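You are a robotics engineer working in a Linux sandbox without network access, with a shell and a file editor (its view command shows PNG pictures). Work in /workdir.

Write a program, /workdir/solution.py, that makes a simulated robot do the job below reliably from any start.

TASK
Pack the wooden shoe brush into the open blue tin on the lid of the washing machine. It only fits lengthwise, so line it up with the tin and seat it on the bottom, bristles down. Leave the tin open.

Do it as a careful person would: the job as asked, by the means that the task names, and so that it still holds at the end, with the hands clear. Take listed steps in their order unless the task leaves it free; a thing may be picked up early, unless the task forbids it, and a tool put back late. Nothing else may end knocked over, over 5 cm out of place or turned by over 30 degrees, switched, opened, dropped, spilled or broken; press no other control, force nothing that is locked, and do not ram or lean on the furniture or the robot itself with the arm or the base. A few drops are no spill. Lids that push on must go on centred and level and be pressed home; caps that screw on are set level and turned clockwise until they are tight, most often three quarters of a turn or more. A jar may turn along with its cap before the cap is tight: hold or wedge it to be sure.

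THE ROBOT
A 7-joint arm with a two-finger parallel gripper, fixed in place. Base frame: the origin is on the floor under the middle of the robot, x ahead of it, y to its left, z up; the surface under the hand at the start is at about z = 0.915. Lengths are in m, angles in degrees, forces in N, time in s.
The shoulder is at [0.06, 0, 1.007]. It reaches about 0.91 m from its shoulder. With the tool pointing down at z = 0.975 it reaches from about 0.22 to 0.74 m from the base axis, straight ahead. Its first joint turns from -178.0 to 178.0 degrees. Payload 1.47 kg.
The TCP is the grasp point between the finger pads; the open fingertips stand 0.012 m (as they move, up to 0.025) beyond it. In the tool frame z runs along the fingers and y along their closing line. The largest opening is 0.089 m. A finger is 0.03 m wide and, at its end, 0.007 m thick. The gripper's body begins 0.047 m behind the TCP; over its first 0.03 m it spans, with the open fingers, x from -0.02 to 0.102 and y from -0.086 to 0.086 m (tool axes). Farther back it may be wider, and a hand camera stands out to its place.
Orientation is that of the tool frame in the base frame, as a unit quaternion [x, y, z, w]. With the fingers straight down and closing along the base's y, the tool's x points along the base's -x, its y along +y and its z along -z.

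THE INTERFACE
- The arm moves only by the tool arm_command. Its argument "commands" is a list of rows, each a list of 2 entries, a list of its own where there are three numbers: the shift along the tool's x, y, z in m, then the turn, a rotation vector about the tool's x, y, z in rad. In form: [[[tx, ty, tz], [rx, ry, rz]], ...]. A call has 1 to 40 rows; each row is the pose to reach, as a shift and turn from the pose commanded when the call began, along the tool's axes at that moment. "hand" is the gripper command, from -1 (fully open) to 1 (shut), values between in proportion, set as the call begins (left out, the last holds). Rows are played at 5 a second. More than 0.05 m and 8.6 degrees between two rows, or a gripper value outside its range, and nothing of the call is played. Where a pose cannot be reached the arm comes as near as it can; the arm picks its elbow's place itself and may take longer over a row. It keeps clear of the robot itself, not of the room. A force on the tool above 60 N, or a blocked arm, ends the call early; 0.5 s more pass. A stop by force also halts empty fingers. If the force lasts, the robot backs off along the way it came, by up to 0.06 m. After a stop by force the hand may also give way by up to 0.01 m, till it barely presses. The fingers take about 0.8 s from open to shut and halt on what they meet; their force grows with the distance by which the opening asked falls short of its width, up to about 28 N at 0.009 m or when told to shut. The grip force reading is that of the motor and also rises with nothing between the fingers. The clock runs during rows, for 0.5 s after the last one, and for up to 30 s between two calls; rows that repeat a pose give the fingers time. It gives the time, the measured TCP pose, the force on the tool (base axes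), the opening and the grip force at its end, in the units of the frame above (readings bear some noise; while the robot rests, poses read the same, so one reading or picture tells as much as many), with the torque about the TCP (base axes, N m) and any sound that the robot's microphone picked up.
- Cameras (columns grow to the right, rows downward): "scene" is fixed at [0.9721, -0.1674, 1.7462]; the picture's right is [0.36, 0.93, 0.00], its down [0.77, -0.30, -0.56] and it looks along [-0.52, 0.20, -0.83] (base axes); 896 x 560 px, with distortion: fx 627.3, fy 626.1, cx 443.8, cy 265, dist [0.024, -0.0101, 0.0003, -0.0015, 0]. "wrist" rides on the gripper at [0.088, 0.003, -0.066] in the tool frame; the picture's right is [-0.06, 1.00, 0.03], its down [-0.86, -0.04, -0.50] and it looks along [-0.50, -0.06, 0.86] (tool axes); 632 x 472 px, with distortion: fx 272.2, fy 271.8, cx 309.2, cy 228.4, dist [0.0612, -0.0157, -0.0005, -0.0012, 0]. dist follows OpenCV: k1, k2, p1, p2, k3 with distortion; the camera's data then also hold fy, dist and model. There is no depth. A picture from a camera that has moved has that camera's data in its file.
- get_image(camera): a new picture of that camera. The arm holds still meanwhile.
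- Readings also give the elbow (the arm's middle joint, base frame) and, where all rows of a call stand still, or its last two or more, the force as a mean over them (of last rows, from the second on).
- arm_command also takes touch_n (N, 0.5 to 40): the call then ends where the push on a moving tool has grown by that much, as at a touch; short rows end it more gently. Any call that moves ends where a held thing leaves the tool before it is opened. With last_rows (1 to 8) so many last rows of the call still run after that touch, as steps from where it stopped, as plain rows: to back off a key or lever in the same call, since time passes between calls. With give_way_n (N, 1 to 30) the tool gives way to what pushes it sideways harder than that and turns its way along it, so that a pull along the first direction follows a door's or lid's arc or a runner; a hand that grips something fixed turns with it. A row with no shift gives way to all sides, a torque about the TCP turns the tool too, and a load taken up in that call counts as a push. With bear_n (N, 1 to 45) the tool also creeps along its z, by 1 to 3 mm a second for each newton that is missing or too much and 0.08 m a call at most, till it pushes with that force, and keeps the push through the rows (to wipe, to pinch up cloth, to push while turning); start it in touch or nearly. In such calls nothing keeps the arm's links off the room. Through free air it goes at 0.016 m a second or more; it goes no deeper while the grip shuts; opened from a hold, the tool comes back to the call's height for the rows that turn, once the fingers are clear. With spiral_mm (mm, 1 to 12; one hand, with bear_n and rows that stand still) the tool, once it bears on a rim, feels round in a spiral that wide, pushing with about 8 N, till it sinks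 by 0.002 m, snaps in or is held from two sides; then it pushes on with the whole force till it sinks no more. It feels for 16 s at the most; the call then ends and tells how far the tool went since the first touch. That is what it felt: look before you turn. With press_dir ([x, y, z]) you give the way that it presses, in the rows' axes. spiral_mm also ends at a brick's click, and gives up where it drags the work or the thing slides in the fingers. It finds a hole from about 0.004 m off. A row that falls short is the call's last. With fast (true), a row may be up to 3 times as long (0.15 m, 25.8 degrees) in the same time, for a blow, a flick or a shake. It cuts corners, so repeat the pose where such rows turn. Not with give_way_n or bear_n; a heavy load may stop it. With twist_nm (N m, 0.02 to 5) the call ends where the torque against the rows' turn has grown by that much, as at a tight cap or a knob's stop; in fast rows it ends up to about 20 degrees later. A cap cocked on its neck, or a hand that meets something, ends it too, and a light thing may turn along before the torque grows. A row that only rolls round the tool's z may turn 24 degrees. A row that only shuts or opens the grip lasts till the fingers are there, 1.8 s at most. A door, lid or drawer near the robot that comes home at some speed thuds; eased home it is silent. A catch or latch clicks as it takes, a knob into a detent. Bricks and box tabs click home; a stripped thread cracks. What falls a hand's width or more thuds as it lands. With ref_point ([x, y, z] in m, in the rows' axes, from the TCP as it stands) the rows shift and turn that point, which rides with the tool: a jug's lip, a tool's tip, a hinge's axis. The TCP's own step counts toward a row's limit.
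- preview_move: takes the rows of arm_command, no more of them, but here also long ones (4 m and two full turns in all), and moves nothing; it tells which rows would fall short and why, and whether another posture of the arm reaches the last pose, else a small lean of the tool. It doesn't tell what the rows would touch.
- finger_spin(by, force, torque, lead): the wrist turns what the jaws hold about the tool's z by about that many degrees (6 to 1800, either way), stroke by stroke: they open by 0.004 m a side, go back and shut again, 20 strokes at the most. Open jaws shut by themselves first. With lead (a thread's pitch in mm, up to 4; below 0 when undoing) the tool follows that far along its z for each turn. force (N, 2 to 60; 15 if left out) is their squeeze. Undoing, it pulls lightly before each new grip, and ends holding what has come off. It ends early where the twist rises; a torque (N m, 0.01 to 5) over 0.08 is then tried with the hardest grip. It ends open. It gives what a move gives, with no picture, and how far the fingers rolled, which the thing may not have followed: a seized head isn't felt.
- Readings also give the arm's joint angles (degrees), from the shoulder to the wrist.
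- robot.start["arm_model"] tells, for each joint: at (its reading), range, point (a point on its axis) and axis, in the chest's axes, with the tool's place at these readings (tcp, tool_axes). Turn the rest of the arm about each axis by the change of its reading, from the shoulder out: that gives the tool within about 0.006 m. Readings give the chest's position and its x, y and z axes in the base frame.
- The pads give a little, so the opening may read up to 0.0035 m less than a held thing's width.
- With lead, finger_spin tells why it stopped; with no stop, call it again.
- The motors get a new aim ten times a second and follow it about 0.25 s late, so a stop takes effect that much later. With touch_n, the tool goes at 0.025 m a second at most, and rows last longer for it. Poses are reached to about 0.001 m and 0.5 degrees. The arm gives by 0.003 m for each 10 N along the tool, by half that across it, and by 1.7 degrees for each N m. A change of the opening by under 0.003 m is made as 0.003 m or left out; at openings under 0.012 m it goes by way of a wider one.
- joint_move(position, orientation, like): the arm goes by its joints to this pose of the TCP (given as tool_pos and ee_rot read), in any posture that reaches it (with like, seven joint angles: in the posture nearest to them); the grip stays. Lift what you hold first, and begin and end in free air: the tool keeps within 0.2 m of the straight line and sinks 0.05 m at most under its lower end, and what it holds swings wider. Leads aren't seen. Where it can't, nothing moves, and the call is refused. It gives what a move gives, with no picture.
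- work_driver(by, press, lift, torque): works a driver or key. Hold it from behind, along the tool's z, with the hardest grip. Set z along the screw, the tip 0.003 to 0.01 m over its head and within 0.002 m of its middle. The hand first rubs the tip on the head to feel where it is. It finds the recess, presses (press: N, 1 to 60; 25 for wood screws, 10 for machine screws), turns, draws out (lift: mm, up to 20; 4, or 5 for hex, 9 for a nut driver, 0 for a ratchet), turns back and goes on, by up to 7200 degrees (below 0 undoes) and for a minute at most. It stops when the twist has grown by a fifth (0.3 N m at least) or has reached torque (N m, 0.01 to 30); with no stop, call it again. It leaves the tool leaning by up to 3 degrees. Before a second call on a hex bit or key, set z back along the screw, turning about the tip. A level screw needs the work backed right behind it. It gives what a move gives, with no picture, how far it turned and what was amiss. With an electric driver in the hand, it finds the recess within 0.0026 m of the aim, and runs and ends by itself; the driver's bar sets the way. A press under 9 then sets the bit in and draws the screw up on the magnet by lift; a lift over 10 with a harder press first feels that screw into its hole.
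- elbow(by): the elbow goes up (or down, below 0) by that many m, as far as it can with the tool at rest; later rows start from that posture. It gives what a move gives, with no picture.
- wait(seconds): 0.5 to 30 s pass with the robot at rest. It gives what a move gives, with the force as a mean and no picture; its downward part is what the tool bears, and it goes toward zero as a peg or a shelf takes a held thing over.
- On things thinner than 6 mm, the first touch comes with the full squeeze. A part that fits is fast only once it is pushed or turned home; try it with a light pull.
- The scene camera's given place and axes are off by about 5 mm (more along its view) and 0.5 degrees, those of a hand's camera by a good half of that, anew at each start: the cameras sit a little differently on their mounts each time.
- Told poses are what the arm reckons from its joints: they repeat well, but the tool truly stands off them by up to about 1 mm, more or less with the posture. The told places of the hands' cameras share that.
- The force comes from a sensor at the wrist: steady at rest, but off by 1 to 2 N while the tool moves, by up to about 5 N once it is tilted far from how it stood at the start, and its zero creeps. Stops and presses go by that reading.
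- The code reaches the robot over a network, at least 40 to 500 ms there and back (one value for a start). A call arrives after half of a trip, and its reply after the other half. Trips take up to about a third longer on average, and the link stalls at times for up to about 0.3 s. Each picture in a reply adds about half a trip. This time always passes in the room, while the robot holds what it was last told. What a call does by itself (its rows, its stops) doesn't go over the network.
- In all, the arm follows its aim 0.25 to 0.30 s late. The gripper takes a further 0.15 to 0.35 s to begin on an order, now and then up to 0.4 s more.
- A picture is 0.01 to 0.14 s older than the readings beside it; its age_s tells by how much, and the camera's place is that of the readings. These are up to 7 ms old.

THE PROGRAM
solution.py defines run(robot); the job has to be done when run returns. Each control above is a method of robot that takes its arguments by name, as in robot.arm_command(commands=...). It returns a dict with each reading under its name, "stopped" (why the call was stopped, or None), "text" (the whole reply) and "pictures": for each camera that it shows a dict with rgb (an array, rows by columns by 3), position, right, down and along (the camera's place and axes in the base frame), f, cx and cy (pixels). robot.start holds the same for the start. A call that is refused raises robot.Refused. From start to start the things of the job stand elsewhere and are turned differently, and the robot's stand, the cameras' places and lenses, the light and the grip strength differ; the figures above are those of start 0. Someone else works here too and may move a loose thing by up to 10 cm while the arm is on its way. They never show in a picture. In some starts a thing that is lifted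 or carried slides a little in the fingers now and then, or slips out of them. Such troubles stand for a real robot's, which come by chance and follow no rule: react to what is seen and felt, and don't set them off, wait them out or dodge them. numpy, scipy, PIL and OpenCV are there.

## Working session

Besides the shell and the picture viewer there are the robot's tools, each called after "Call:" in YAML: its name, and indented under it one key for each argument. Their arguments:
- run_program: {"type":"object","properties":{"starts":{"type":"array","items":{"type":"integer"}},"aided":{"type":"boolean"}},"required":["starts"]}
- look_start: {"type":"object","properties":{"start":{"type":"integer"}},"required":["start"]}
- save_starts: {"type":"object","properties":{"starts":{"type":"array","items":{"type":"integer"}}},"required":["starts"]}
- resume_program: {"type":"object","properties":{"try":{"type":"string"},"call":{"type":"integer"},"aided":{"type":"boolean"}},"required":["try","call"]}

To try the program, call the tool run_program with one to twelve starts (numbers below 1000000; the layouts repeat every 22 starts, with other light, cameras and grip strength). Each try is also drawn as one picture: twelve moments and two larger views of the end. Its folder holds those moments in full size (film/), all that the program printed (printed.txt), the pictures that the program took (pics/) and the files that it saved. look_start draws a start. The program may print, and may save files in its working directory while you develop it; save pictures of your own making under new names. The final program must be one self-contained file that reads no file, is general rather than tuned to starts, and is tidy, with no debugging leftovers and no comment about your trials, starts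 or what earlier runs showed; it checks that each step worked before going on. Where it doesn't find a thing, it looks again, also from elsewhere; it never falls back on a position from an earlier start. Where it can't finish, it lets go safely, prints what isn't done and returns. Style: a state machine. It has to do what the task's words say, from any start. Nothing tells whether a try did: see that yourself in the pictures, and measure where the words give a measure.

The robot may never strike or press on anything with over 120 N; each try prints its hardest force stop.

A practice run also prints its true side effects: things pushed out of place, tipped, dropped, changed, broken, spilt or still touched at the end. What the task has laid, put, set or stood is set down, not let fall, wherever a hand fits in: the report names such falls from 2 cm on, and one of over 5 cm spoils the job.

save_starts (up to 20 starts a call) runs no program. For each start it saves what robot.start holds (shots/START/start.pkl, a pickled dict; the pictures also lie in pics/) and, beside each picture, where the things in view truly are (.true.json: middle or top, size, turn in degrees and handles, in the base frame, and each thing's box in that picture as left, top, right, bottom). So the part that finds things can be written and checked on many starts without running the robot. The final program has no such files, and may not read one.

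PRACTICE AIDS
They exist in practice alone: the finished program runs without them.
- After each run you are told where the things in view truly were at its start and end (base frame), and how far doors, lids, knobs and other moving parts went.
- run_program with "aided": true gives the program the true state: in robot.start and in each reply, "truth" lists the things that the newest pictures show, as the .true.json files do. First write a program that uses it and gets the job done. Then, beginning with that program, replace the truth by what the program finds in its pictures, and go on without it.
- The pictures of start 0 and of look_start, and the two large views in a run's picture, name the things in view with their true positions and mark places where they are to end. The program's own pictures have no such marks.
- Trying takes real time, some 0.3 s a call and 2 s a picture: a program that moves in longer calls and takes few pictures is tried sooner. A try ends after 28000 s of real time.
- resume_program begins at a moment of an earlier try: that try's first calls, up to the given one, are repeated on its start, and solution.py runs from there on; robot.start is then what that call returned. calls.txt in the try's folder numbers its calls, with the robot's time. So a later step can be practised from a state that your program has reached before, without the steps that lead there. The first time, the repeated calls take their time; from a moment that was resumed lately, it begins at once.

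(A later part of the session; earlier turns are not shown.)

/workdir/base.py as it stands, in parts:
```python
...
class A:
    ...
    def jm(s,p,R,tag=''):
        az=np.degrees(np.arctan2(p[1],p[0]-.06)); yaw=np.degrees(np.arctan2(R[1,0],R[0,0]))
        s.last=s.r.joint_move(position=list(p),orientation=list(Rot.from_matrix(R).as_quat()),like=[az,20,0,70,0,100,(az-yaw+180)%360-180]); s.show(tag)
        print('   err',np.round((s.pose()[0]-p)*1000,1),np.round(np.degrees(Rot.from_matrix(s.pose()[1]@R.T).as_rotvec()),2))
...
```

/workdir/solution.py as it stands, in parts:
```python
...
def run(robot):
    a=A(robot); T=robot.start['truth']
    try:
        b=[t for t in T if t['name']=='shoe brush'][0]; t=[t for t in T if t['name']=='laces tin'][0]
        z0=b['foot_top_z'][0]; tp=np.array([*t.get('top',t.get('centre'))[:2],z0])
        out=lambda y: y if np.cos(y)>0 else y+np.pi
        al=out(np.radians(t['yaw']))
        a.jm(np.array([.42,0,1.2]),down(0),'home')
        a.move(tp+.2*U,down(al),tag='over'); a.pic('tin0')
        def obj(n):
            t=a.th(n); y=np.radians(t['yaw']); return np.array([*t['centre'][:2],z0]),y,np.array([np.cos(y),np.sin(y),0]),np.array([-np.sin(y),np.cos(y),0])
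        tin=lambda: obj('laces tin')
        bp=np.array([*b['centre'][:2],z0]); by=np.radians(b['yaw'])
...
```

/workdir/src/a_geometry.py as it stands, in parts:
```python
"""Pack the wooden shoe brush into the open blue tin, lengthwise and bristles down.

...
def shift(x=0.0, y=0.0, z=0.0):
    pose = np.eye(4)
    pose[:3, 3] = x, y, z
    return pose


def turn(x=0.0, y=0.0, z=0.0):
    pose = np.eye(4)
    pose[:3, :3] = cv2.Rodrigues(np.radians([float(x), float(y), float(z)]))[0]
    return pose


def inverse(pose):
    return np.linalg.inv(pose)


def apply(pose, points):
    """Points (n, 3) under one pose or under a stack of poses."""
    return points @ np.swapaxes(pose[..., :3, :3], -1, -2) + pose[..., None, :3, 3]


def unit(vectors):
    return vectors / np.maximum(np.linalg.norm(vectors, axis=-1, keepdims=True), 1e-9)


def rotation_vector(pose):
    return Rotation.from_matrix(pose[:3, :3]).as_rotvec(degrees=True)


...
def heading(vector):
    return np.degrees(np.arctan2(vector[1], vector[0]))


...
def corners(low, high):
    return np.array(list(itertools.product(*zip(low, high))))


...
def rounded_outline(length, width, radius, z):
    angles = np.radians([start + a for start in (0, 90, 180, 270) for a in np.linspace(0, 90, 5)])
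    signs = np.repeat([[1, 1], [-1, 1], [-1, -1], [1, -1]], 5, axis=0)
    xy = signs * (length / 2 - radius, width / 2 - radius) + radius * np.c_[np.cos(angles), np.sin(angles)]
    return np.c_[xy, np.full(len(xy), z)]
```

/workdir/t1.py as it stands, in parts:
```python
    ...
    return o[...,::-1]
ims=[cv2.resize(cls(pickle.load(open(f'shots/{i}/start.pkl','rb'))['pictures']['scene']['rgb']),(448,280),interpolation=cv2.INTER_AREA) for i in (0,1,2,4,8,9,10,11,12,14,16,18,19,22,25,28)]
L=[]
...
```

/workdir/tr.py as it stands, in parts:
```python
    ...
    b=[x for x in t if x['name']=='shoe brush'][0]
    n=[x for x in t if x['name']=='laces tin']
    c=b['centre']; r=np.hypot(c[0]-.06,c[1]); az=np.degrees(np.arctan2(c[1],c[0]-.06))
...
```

View /workdir/m.png

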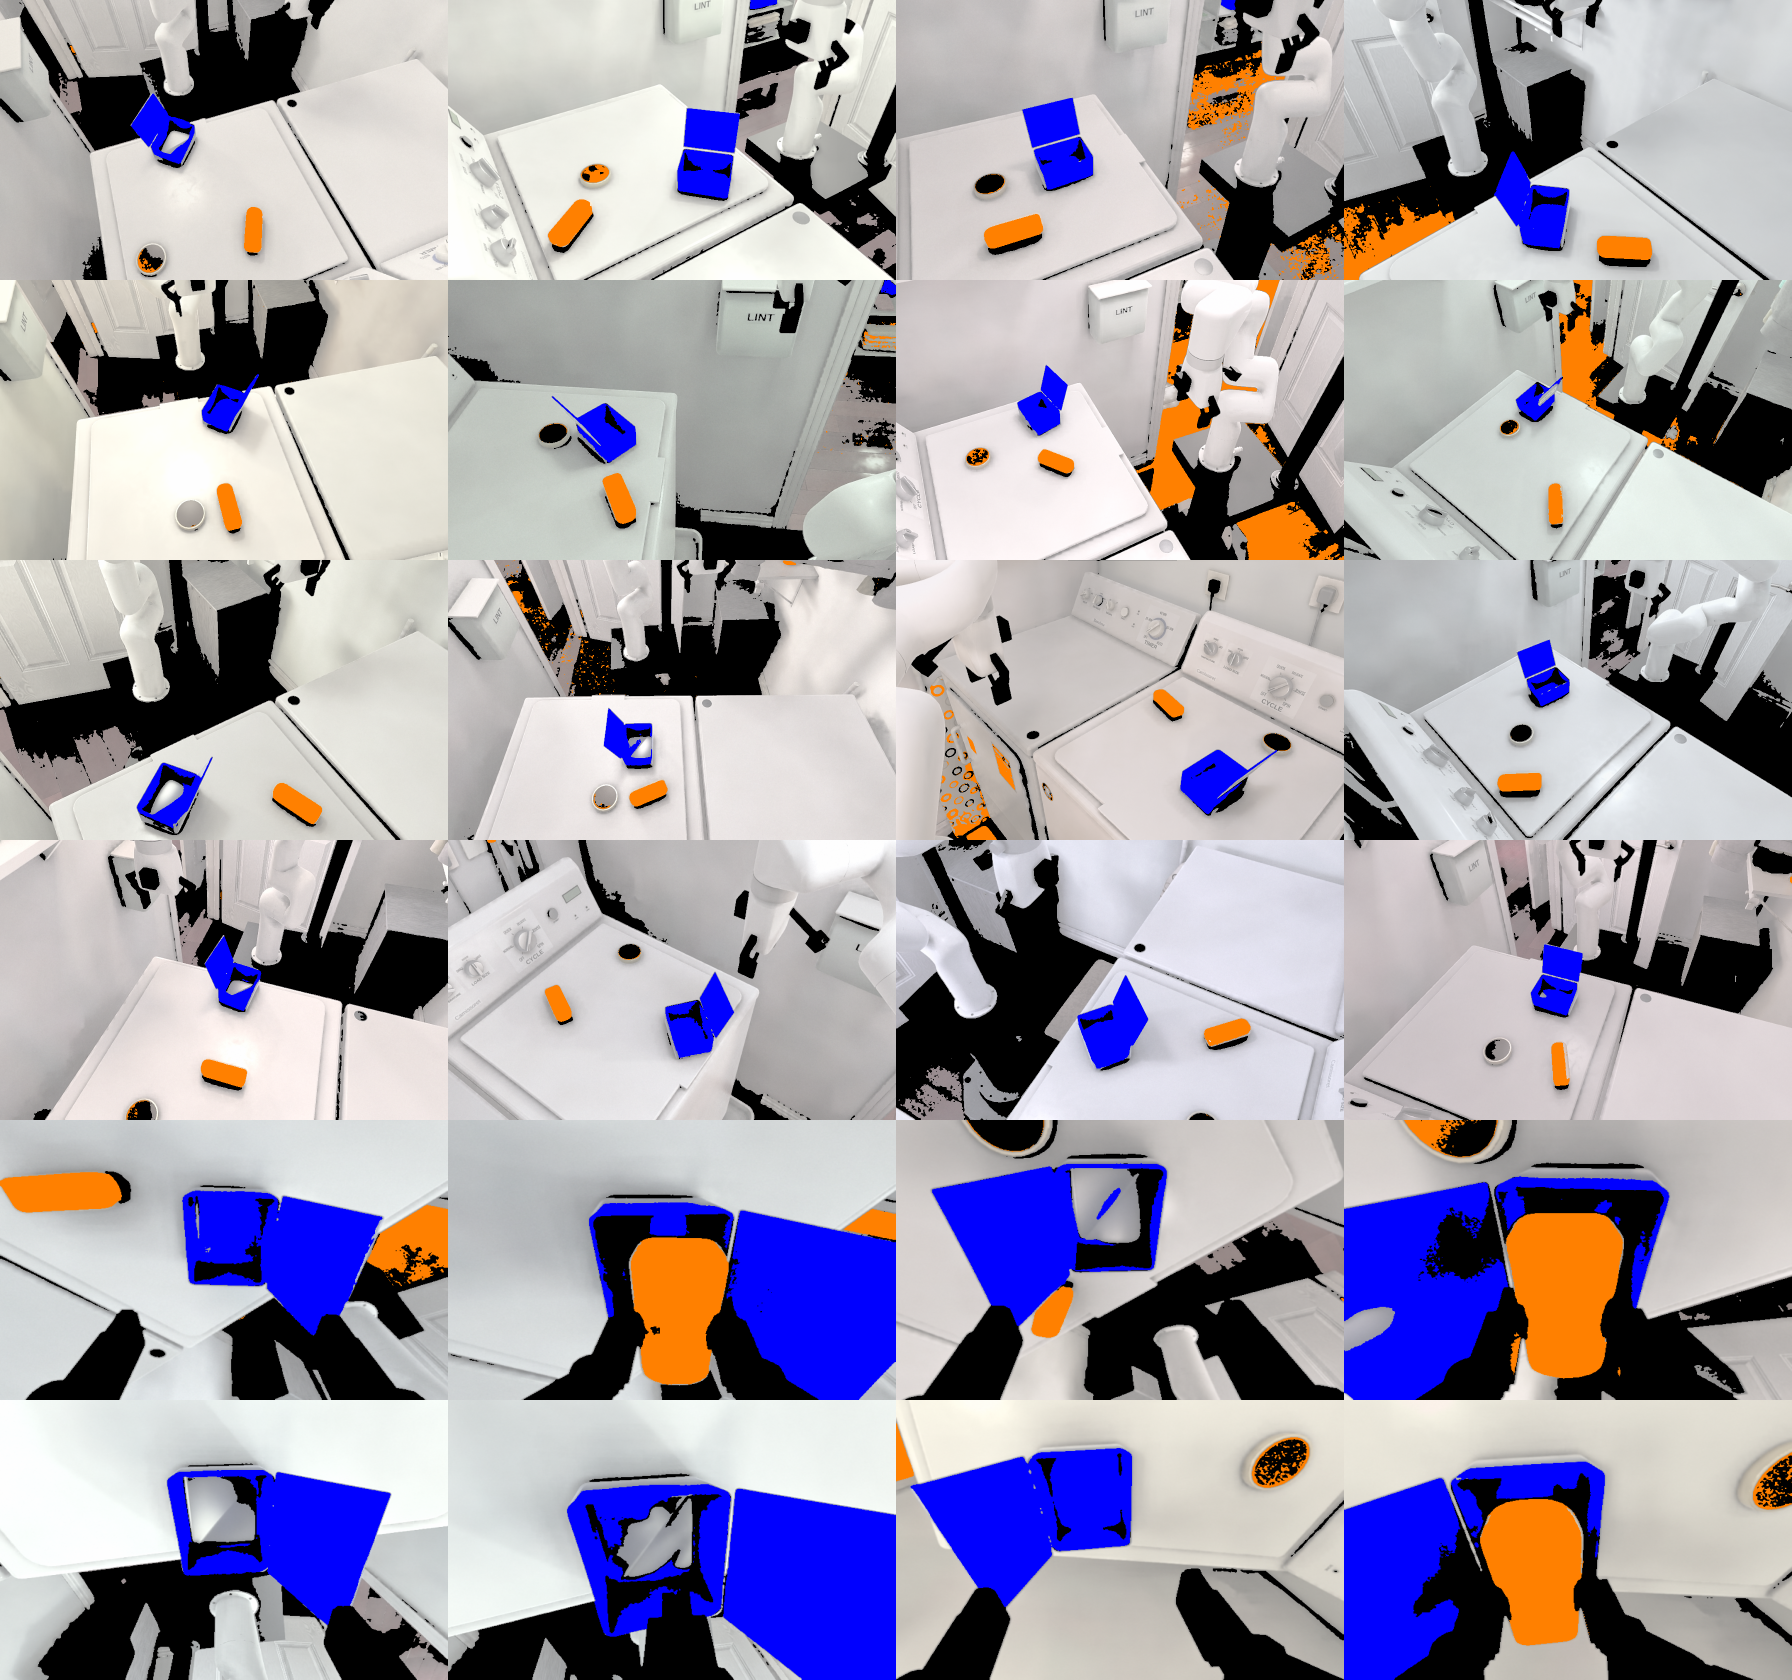

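View /workdir/m2.png

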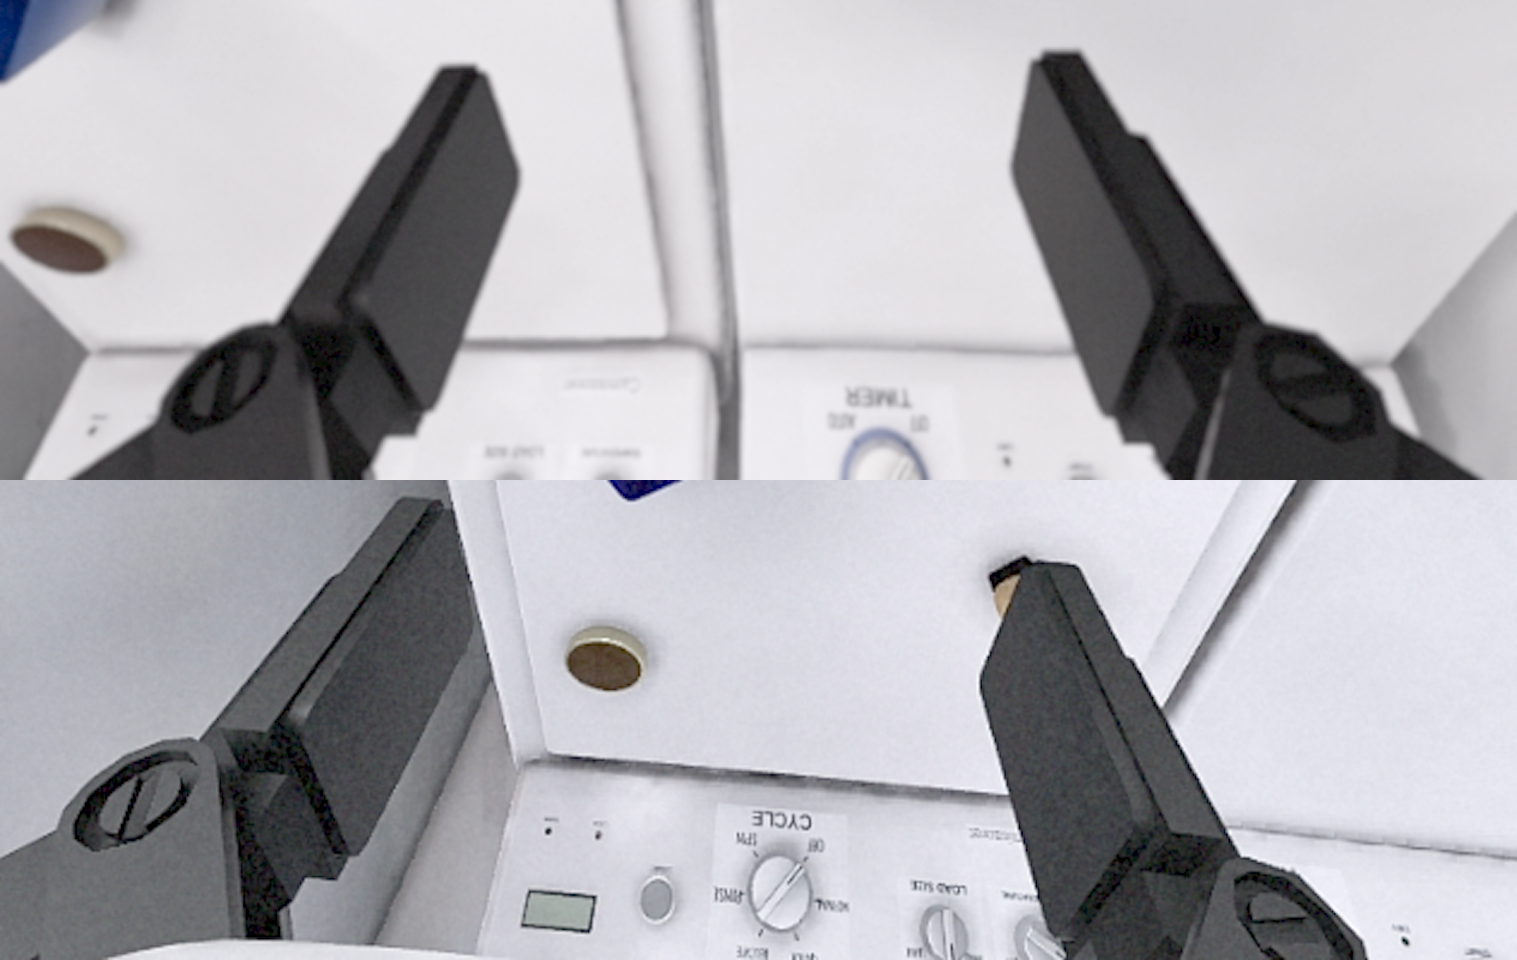

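```bash
cd /workdir; cat > src/b_models.py <<'E'

# ---------------------------------------------------------------- shapes of the things

@dataclass(frozen=True)
class Brush:
    pose: np.ndarray
    length: float = 0.110
    width: float = 0.042
    height: float = 0.040
    bristle_height: float = 0.018
    radius: float = 0.013
    fillet: float = 0.005
    fillet2: float = 0.003
    colour = "wood"

    def parts(self):
        """The wooden block, as one convex set of points."""
        f, g = self.fillet, self.fillet2
        layers = [(g, self.bristle_height), (0.3 * g, self.bristle_height + 0.3 * g), (0.0, self.bristle_height + g),
                  (0.0, self.height - f), (0.3 * f, self.height - 0.3 * f), (f, self.height)]
        return [np.vstack([rounded_outline(self.length - 2 * inset, self.width - 2 * inset, self.radius - inset, z)
                           for inset, z in layers])]

    def sharp(self, points):
        return np.ones(len(points), bool)


@dataclass(frozen=True)
class Tin:
    pose: np.ndarray
    scale: float = 1.0
    lid_angle: float = 110.0
    L: float = 0.12
    W: float = 0.09
    H: float = 0.06
    R: float = 0.008
    py: float = 0.045
    pz: float = 0.062
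    ll: float = 0.12
    lw: float = 0.09
    lt: float = 0.003
    colour = "blue"

    def hinge(self):
        return shift(0, self.py * self.scale, self.pz * self.scale) @ turn(x=-self.lid_angle)

    def parts(self):
        s = self.scale
        body = np.vstack([rounded_outline(self.L, self.W, self.R, z) for z in (0.0, self.H)]) * s
        return [body, apply(self.hinge(), corners((-self.ll / 2, -self.lw, 0), (self.ll / 2, 0, self.lt)) * s)]

    def sharp(self, points):
        """The glossy walls mirror the surface near their foot, where the outline fades."""
        return points[:, 2] > 0.035


@dataclass(frozen=True)
class Fingertips:
    pose: np.ndarray
    opening: float
    xa: float = 0.015
    xb: float = 0.015
    ya: float = 0.0
    yb: float = 0.006
    za: float = 0.012
    zb: float = 0.012
    colour = "dark"

    def parts(self):
        g = self.opening / 2
        plate = np.vstack([corners((-self.xa, g + self.ya, -0.02), (self.xa, g + 0.002, self.za)),
                           corners((-self.xb, g + 0.002, -0.02), (self.xb, g + self.yb, self.zb))])
        return [plate, plate * (1, -1, 1)]

    def sharp(self, points):
        """Only the ends and the far edges of the plates stand free of the linkage."""
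        return (points[:, 2] > 0.002) | ((points[:, 0] < -0.01) & (points[:, 2] > -0.018))

E
cat > src/c_vision.py <<'E'

# ---------------------------------------------------------------- vision

class View:
    """An undistorted, white-balanced picture with its camera and colour masks."""

    def __init__(self, picture, offset=(0.0, 0.0, 0.0)):
        self.position = np.asarray(picture["position"], float) + offset
        axes = np.array([picture["right"], picture["down"], picture["along"]], float).T
        self.axes = Rotation.from_matrix(axes).as_matrix()
        self.focal = np.array([picture["f"], picture.get("fy", picture["f"])])
        self.centre = np.array([picture["cx"], picture["cy"]])
        raw = np.asarray(picture["rgb"], np.float32)
        matrix = np.array([[self.focal[0], 0, self.centre[0]], [0, self.focal[1], self.centre[1]], [0, 0, 1]])
        maps = cv2.initUndistortRectifyMap(matrix, np.asarray(picture.get("dist", np.zeros(5)), float), None,
                                           matrix, raw.shape[1::-1], cv2.CV_32FC1)
        self.valid = cv2.remap(np.ones(raw.shape[:2], np.float32), *maps, cv2.INTER_LINEAR) > 0.99
        rgb = cv2.remap(raw, *maps, cv2.INTER_LINEAR, borderMode=cv2.BORDER_REPLICATE)
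        unclipped = rgb[rgb.max(axis=2) < 250]
        lightness = unclipped.min(axis=1)
        self.rgb = rgb / np.maximum(np.median(unclipped[lightness >= np.percentile(lightness, 70)], axis=0), 1)
        smooth = cv2.GaussianBlur(self.rgb, (0, 0), 1.0)
        red, green, blue = cv2.split(smooth)
        is_wood = (red - blue > 0.15 * (red + blue) + 0.02) & (green - blue > 0.25 * (red - blue)) & (red > 0.16)
        is_blue = blue - red > 0.2 * (red + blue) + 0.025
        is_dark = (smooth.max(axis=2) < 0.25) & ~is_wood & ~is_blue
        masks = {"wood": is_wood, "blue": is_blue, "dark": is_dark, "bare": ~(is_wood | is_blue | is_dark)}
        self.masks = {name: mask & self.valid for name, mask in masks.items()}

    def project(self, points):
        local = (points - self.position) @ self.axes
        return local[:, :2] / np.maximum(local[:, 2:], 0.005) * self.focal + self.centre

    def point_at(self, pixel, z):
        """Where the ray through a pixel meets the height z."""
        ray = self.axes @ np.append((pixel - self.centre) / self.focal, 1.0)
        return self.position + ray * (z - self.position[2]) / min(ray[2], -0.05)


def sample(image, pixels):
    pixels = np.clip(pixels, -10, 5000).astype(np.float32)
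    return cv2.remap(image.astype(np.float32), pixels[..., 0], pixels[..., 1], cv2.INTER_LINEAR)


def adjusted(thing, changes):
    """The thing with its pose (in its own axes) and its measures changed by these amounts."""
    changes = dict(changes)
    move = [changes.pop(name, 0.0) for name in ("x", "y", "z", "roll", "pitch", "yaw")]
    return replace(thing, pose=thing.pose @ shift(*move[:3]) @ turn(*move[3:]),
                   **{name: getattr(thing, name) + change for name, change in changes.items()})


def outline(thing, view):
    """Points on the thing's outline in a view: weights over its vertices, pixels and outward normals."""
    parts = thing.parts()
    vertices = np.vstack(parts)
    projected = view.project(apply(thing.pose, vertices)).astype(np.float32)
    starts = np.cumsum([0] + [len(part) for part in parts])
    hulls = [a + cv2.convexHull(projected[a:b], returnPoints=False).ravel() for a, b in zip(starts, starts[1:])]
    weights, normals = [], []
    for hull in hulls:
        following = np.roll(hull, -1)
        sides = projected[following] - projected[hull]
        run = np.append(0, np.cumsum(np.linalg.norm(sides, axis=1)))
        at = np.arange(1.0, run[-1], max(3.0, run[-1] / 400))
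        side = np.searchsorted(run, at) - 1
        share = (at - run[side]) / (run[side + 1] - run[side])
        weight = np.zeros((len(at), len(vertices)))
        weight[np.arange(len(at)), hull[side]] = 1 - share
        weight[np.arange(len(at)), following[side]] = share
        pixels = view.project(apply(thing.pose, weight @ vertices))
        keep = thing.sharp(weight @ vertices) & np.all((pixels > 0) & (pixels < view.valid.shape[::-1]), axis=1)
        for other in hulls:
            if other is not hull:
                keep &= np.array([cv2.pointPolygonTest(projected[other], tuple(p), True) < -8 for p in pixels], bool)
        weights.append(weight[keep])
        normals.append(unit(sides[side][keep][:, ::-1] * (1, -1)))
    weights = np.vstack(weights)
    return weights, view.project(apply(thing.pose, weights @ vertices)), np.vstack(normals)


def edge_offsets(view, colour, pixels, normals, reach):
    """How far along each normal the colour ends, to a fraction of a pixel; NaN where it doesn't."""
    if not len(pixels):
        return np.zeros(0)
    steps = np.arange(-reach - 2.5, reach + 3.0)
    inside = sample(view.masks[colour], pixels[:, None] + steps[:, None] * normals[:, None]) > 0.5
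    ends = inside[:, :-3] & inside[:, 1:-2] & ~inside[:, 2:-1] & ~inside[:, 3:]
    places = np.where(ends, steps[1:-2] + 0.5, 1e3)
    offsets = places[np.arange(len(pixels)), np.abs(places).argmin(axis=1)]
    found = ends.any(axis=1)
    across = np.linspace(-3, 3, 25)
    for _ in range(2):
        spots = pixels[:, None] + (offsets[:, None] + across)[..., None] * normals[:, None]
        profile = sample(view.rgb, spots)
        outer = profile[:, -3:].mean(axis=1, keepdims=True)
        contrast = profile[:, :3].mean(axis=1, keepdims=True) - outer
        strength = (contrast ** 2).sum(axis=2)
        cover = np.clip(2 * ((profile - outer) * contrast).sum(axis=2) / (strength + 1e-9) - 0.5, 0, 1)
        offsets = offsets + (cover.mean(axis=1) - 0.5) * 6.25
    found &= (strength[:, 0] > 0.15 ** 2) & (sample(view.valid, spots).min(axis=1) > 0.99)
    return np.where(found, offsets, np.nan)


def refine(thing, views, spread, reaches=(14, 9, 5, 3, 3)):
    """Fits the thing's outline to the edges in the views. spread says what may change, and about how much.

    Returns the fitted thing and the share of its outline that lies on edges.
    """
    names, scales = list(spread), np.array(list(spread.values()))
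    changes = np.zeros(len(names))

    def changed(values):
        return adjusted(thing, zip(names, values * scales))

    def residuals(values, matches, tolerance):
        trial = changed(values)
        vertices = apply(trial.pose, np.vstack(trial.parts()))
        errors = np.concatenate([((view.project(weights @ vertices) - edges) * normals).sum(axis=1)
                                 for view, weights, edges, normals in matches])
        robust = tolerance * np.sign(errors) * np.sqrt(np.log1p((errors / tolerance) ** 2))
        return np.append(0.5 * robust, values)

    for reach in reaches:
        matches = []
        for view in views:
            weights, pixels, normals = outline(changed(changes), view)
            offsets = edge_offsets(view, thing.colour, pixels, normals, reach)
            seen = np.isfinite(offsets)
            matches.append((view, weights[seen], (pixels + offsets[:, None] * normals)[seen], normals[seen]))
        changes = least_squares(residuals, changes, args=(matches, reach / 4), method="lm",
                                xtol=1e-3, ftol=1e-4).x
    fitted = changed(changes)
    offsets = np.concatenate([edge_offsets(view, thing.colour, *outline(fitted, view)[1:], 3) for view in views])
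    return fitted, np.count_nonzero(np.abs(offsets) < 1.5) / max(len(offsets), 30)


def silhouette(pose, parts, view):
    """The parts drawn at half the picture's size."""
    canvas = np.zeros(view.valid[::2, ::2].shape, np.uint8)
    for part in parts:
        pixels = np.round(view.project(apply(pose, part)) * 4).astype(np.int32)
        cv2.fillConvexPoly(canvas, cv2.convexHull(pixels), 1, shift=3)
    return canvas > 0


def centroid(half_size_mask):
    moments = cv2.moments(half_size_mask.view(np.uint8), True)
    return 2 * np.array([moments["m10"], moments["m01"]]) / max(moments["m00"], 1)


def blobs(view, colour, z):
    """The largest patches of a colour that may lie on the machines, at half the picture's size."""
    mask = ndimage.binary_opening(view.masks[colour], np.ones((2, 2)))[::2, ::2]
    labels, count = ndimage.label(ndimage.binary_dilation(mask, iterations=3 if colour == "blue" else 1))
    sizes = ndimage.sum_labels(mask, labels, np.arange(1, count + 1))
    found = []
    for index in np.argsort(-sizes)[:12]:
        blob = ndimage.binary_fill_holes(ndimage.binary_closing(mask & (labels == index + 1), iterations=2))
        x, y, _ = view.point_at(centroid(blob), z)
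        if sizes[index] > 80 and 0.3 < x < 1.05 and abs(y) < 0.6:
            found.append(blob)
    return found[:3]


def match_blob(guesses, view, blob):
    """Slides each guess over the blob, and turns and slides the best ones until they cover it best."""
    parts = guesses[0].parts()
    middle = np.vstack(parts).mean(axis=0, keepdims=True)
    bare = view.masks["bare"][::2, ::2] & ~blob
    size, target = np.count_nonzero(blob), centroid(blob)

    def overlap(pose):
        drawn = silhouette(pose, parts, view)
        return np.count_nonzero(drawn & blob) / (size + np.count_nonzero(drawn & bare))

    def centred(pose):
        point = apply(pose, middle)[0]
        goal = view.point_at(target, point[2])
        pose = shift(*goal - point) @ pose
        for _ in range(3):
            drawn = silhouette(pose, parts, view) & (blob | bare)
            if drawn.any():
                pose = shift(*goal - view.point_at(centroid(drawn), point[2])) @ pose
        return pose

    def polished(pose):
        for step in (0.008, 0.008, 0.008, 0.004, 0.004, 0.004, 0.002, 0.002, 0.002):
            pivot = shift(*apply(pose, middle)[0])
            moves = [np.eye(4)] + [move for s in (-step, step) for move in
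                                   (shift(x=s), shift(y=s), pivot @ turn(z=800 * s) @ inverse(pivot))]
            pose = max((move @ pose for move in moves), key=overlap)
        return pose

    poses = sorted((centred(guess.pose) for guess in guesses), key=overlap)[-3:]
    best = max(map(polished, poses), key=overlap)
    return replace(guesses[0], pose=best), overlap(best)

E
cat src/a_*.py src/b_*.py src/c_*.py > vis.py
cat > dev.py <<'E'
import pickle,json,numpy as np,cv2
def shot(i):
    s=pickle.load(open(f'shots/{i}/start.pkl','rb')); t=[]
    for j in (i,i%22,i%22+22):
        for c in ('scene','wrist'):
            try: t+=json.load(open(f'shots/{j}/pics/000_{c}.true.json'))['things']
            except Exception: pass
    return s,t
def get(t,n):
    r=[x for x in t if x['name']==n]
    if not r: return None
    r=r[0]
    z=r['foot_top_z'][0] if 'foot_top_z' in r else r['top'][2]-.002
    return np.array([*r.get('centre',r.get('top'))[:2],z]),r['yaw']
def draw(S,view,things,k=1):
    im=(np.clip(view.rgb*.8,0,1)**.7*255).astype(np.uint8)[...,::-1].copy()
    im=cv2.resize(im,None,fx=k,fy=k,interpolation=cv2.INTER_CUBIC)
    for th in things:
        w,p,n=S.outline(th,view); o=S.edge_offsets(view,th.colour,p,n,3)
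        for q,e in zip(p,o):
            cv2.circle(im,tuple(np.round(((q+.5)*k-.5)*8).astype(int)),8,(0,255,0) if abs(e)<1 else (0,255,255) if np.isfinite(e) else (0,0,255),-1,cv2.LINE_AA,3)
    return im
def mont(ims,n,f='m.png'):
    h,w=ims[0].shape[:2]; ims=[cv2.resize(i,(w,h)) for i in ims]
    while len(ims)%n: ims.append(ims[0]*0)
    cv2.imwrite(f,np.vstack([np.hstack(ims[r:r+n]) for r in range(0,len(ims),n)]))
E
cat > t2.py <<'E'
import vis as S, time
from dev import *
from vis import *
np.set_printoptions(precision=1,suppress=True)
for i in range(32):
    s,t=shot(i); t0=time.time(); v=View(s['pictures']['scene']); out=f'{i:2d} '
    for cls,name,ys in ((Tin,'laces tin',range(0,360,15)),(Brush,'shoe brush',range(0,180,15))):
        p,y=get(t,name); res=[]
        for b in blobs(v,cls.colour,.96):
            th,sc=match_blob([cls(shift(z=.928)@turn(z=a)) for a in ys],v,b)
            th,su=refine(th,[v],dict(x=.02,y=.02,z=.005,yaw=10),(6,3))
            res.append((su,sc,th))
        res.sort(key=lambda r:-r[0]); su,sc,th=res[0]; m=ys[-1]+15
        out+=f"{(th.pose[:3,3]-p)*1e3} {(heading(th.pose[:3,0])-y+m/2)%m-m/2:.1f} {sc:.2f} {su:.2f} {[(round(r[1],2),round(r[0],2)) for r in res[1:]]} | ".replace('np.float64','')
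    print(out,f'{time.time()-t0:.1f}s')
E
python3 t2.py
```

```text
 0 [-15.4  -9.8   0.4] -0.5 0.96 0.75 [] | [-10.   -5.   -3.2] -0.1 0.93 0.96 [((0.5), (0.27))] |  0.3s
 1 [-1.3  1.4 -1.1] -0.5 0.96 0.76 [] | [ 7.1  1.8 -6.4] -0.3 0.97 0.98 [((0.44), (0.16))] |  0.3s
 2 [0.4 2.7 7.6] -0.8 0.94 0.99 [] | [-1.8 -0.5 -2.6] -0.7 0.95 0.90 [((0.73), (0.01))] |  0.3s
 3 [ 2.5 -1.1 -1.9] -2.0 0.78 0.72 [] | [ 1.7 -3.5 -4.6] -0.1 0.95 0.94 [((0.49), (0.03))] |  0.3s
 4 [ 0.1 -6.3  8.6] 0.2 0.92 0.76 [] | [-3.  -3.8  2.3] 1.0 0.93 0.92 [((0.42), (0.35))] |  0.3s
 5 [6.9 5.5 1.8] 0.8 0.87 0.85 [] | [ 4.8  1.9 -1.3] 0.1 0.96 0.92 [((0.26), (0.28))] |  0.3s
 6 [-7.7  0.3 -5.8] -0.2 0.93 0.80 [] | [-5.8  0.2 -9.8] 0.1 0.96 0.93 [((0.4), (0.12)), ((0.42), (0.07))] |  0.4s
 7 [ -1.5 -16.4  -0.5] 2.7 0.96 0.94 [] | [  2.4 -11.8  -6.7] 0.5 0.90 0.95 [] |  0.3s
 8 [-13.1  -3.8  -8.2] 0.5 0.92 0.93 [] | [-9.6 -4.  -8.8] -0.2 0.92 0.79 [] |  0.3s
 9 [ 1.9 -0.4 -7.5] -0.6 0.86 0.89 [] | [ 1.7 -0.2 -6.3] 0.4 0.94 0.97 [] |  0.3s
10 [ 12.1 -28.9   2.7] 2.2 0.93 0.88 [] | [ 16.8 -22.9   1.7] -0.1 0.96 0.94 [((0.16), (0.25)), ((0.5), (0.16))] |  0.4s
11 [13.5  6.4  2.7] 2.7 0.75 0.77 [] | [10.3  1.3  1.7] -0.4 0.86 0.75 [((0.65), (0.25))] |  0.3s
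12 [ 6.1 -7.9  2.2] 0.0 0.86 0.91 [] | [ 4.9 -6.1 -2. ] -0.1 0.95 0.99 [] |  0.2s
13 [-4.7 17.5  5.2] -3.4 0.78 0.62 [] | [-9.3  8.8  2.8] -1.0 0.95 0.91 [] |  0.2s
14 [-0.9 -5.1  2. ] -0.6 0.69 0.99 [] | [-3.3 -4.8  1.2] 0.7 0.90 0.66 [] |  0.3s
15 [4.4 2.7 3.3] 0.4 0.88 0.90 [] | [13.3 -4.6 -2.1] -0.7 0.96 1.00 [] |  0.3s
16 [-1.7  7.2 -6.4] 0.4 0.88 0.89 [] | [-2.8  6.9 -3. ] 0.1 0.96 0.98 [] |  0.3s
17 [-0.5  9.4 -7.5] 0.9 0.93 0.97 [] | [ -0.9  11.8 -11.1] 0.6 0.94 0.92 [((0.43), (0.11))] |  0.3s
18 [-0.  -7.1 -4.6] -1.3 0.94 0.93 [] | [  2.8  -0.4 -10.2] -0.7 0.95 0.99 [] |  0.2s
19 [-12.6 -10.9  -7.3] -1.8 0.94 0.68 [] | [-4.9 -6.1 -8.1] -0.7 0.96 1.00 [((0.86), (0.36))] |  0.3s
20 [ -6.4 -11.7   5.9] 1.7 0.93 0.73 [] | [ -4.1 -13.1   0.4] -0.0 0.97 0.99 [((0.27), (0.09)), ((0.44), (0.08))] |  0.4s
21 [-2.9 -0.1 -5.4] 1.1 0.85 0.80 [] | [-3.9  0.  -4.5] -0.2 0.92 0.90 [] |  0.3s
22 [ 0.7  2.6 -3.1] 0.1 0.89 0.76 [] | [-4.3  5.6 -4. ] 0.0 0.88 0.93 [] |  0.2s
23 [ 9.  -4.4  1.6] 0.2 0.90 0.88 [] | [22.1 -9.  -6.6] -0.3 0.98 1.00 [] |  0.3s
24 [-3.6  0.4 -1.2] 1.0 0.82 0.94 [] | [-6.7  0.6  1. ] 0.4 0.95 0.91 [((0.13), (0.0))] |  0.3s
25 [-0.8 -3.3 -1.6] 1.7 0.92 0.80 [] | [-4.7 -3.1 -1.3] -0.1 0.92 0.90 [] |  0.2s
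26 [ 9.  -4.5  5.8] -0.7 0.92 0.89 [] | [ 5.8 -4.6  5.3] 1.1 0.88 0.57 [] |  0.3s
27 [2.9 1.5 5.7] -0.9 0.95 0.95 [] | [ 3.2  2.9 -0.4] -0.0 0.95 0.98 [] |  0.2s
28 [-5.1 -1.9 -1.7] 1.8 0.94 0.81 [] | [-1.3 -1.4 -6.1] 0.4 0.88 0.99 [] |  0.2s
29 [-11.   -2.8   4.1] -0.5 0.97 0.77 [] | [-11.7   2.9  -3.4] 0.5 0.95 0.95 [] |  0.2s
30 [  3.2  -1.7 -13. ] -2.2 0.80 0.74 [] | [  5.9   0.  -10.8] 0.4 0.95 0.89 [] |  0.2s
31 [-5.7  6.3 -5.9] 0.2 0.90 0.85 [] | [-6.1  7.4 -5. ] 0.5 0.96 0.88 [] |  0.2s
```

```bash
cd /workdir; cat >> dev.py <<'E'
def joint(S,items,shape,iters=5,reaches=(14,9,5,3,3)):
    """items: [thing,views,spread]; shape: dict name->sigma"""
    names=list(shape); sc=np.array(list(shape.values())); d=np.zeros(len(names))
    for it in range(iters):
        H=np.eye(len(names)); g=d.copy(); outs=[]
        for th0,views,spread in items:
            base=S.adjusted(th0,zip(names,d*sc)); th,su=S.refine(base,views,spread,reaches); outs.append((th,su))
            if su<.4: continue
            M=[]
            for v in views:
                w,p,n=S.outline(th,v); o=S.edge_offsets(v,th.colour,p,n,4); k=np.isfinite(o); M.append((v,w[k],(p+o[:,None]*n)[k],n[k]))
            def res(t):
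                V=S.apply(t.pose,np.vstack(t.parts())); return np.concatenate([((v.project(w@V)-e)*n).sum(1) for v,w,e,n in M])
            r=res(th); W=.5/np.sqrt(1+(r/1.)**2)
            J=lambda D: np.array([(res(S.adjusted(th,{k:s*.01}))-r)/.01*W for k,s in D.items()]).T
            A,B=J(spread),J(shape)
            rel=S.inverse(base.pose)@th.pose; cur=dict(zip(('x','y','z','roll','pitch','yaw'),[*rel[:3,3],*S.rotation_vector(rel)]))
            u=np.array([(cur[k] if k in cur else getattr(th,k)-getattr(base,k))/s for k,s in spread.items()])
            Ai=np.linalg.inv(A.T@A+np.eye(len(u))); 
            H+=B.T@B-B.T@A@Ai@A.T@B; g+=B.T@(r*W)-B.T@A@Ai@(A.T@(r*W)+u)
        d-=np.linalg.solve(H,g)
    print({k:round(float(getattr(items[0][0],k)+x),5) for k,x in zip(names,d*sc)},np.round(np.sqrt(np.diag(np.linalg.inv(H)))*sc*1e3,2))
    return outs
def tool(l):
    from scipy.spatial.transform import Rotation
    T=np.eye(4); T[:3,3]=l['tool_pos']; T[:3,:3]=Rotation.from_quat(l['ee_rot']).as_matrix(); return T
E
cat > t3.py <<'E'
import vis as S, time
from dev import *
from vis import *
np.set_printoptions(precision=2,suppress=True,linewidth=200)
items=[]
for i in range(32):
    s,t=shot(i); items.append([Fingertips(tool(s),s['grip_width']),[View(s['pictures']['wrist'])],dict(x=.003,y=.003,z=.003,roll=.3,pitch=.3,yaw=.3)])
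o=joint(S,items,dict(xa=.002,xb=.002,ya=.0005,yb=.002,za=.002,zb=.002),reaches=(35,20,10,5,3,3))
D=np.array([[*(inverse(it[0].pose)@th.pose)[:3,3]*1e3,su] for it,(th,su) in zip(items,o)]); print(D.T.round(1),D.mean(0),D.std(0))
mont([draw(S,it[1][0],[th])[230:] for it,(th,su) in zip(items,o)][:21],3)
E
python3 t3.py
```

```text
{'xa': 0.01355, 'xb': 0.01528, 'ya': -0.0005, 'yb': 0.0071, 'za': 0.00958, 'zb': 0.00977} [0.13 0.42 0.2  0.27 0.59 0.6 ]
[[-3.7 -1.4  1.5 -1.9  1.6  2.8 -2.7  2.9 -2.1 -1.  -0.2 -1.7  0.6  3.  -1.5 -2.9 -4.3 -5.4 -1.4 -0.6  0.6 -1.9 -3.2 -7.6 -1.2 -2.3  7.6 -1.1 -0.3  0.7 -0.9  0.3]
 [-2.1  2.7  0.9  1.6 -1.4  0.5  1.6  0.9  0.1  1.3  1.7 -0.7 -1.9  3.8  2.2  2.2 -3.3  0.9 -4.4 -1.3 -1.5 -2.   0.8  0.   2.8 -2.7  0.6  0.3 -1.2  2.2  1.4 -0.1]
 [ 2.8 -0.9 -3.2  1.2 -0.1 -4.8  0.8 -2.   0.6 -2.6 -2.   4.1  0.7 -0.8 -1.8 -0.   2.1 -2.5 -2.1 -3.7  0.5 -1.1  1.8  6.6 -3.8  0.2 -8.   1.1  2.6  4.  -0.7 -0.1]
 [ 1.   0.9  0.9  1.   1.   1.   1.   0.9  1.   1.   1.   0.8  1.   1.   0.9  0.9  1.   0.8  0.9  0.9  1.   1.   0.9  0.8  1.   1.   1.   0.9  1.   1.   1.   1. ]] [-0.86  0.19 -0.34  0.95] [2.75 1.9  2.84 0.06]
```

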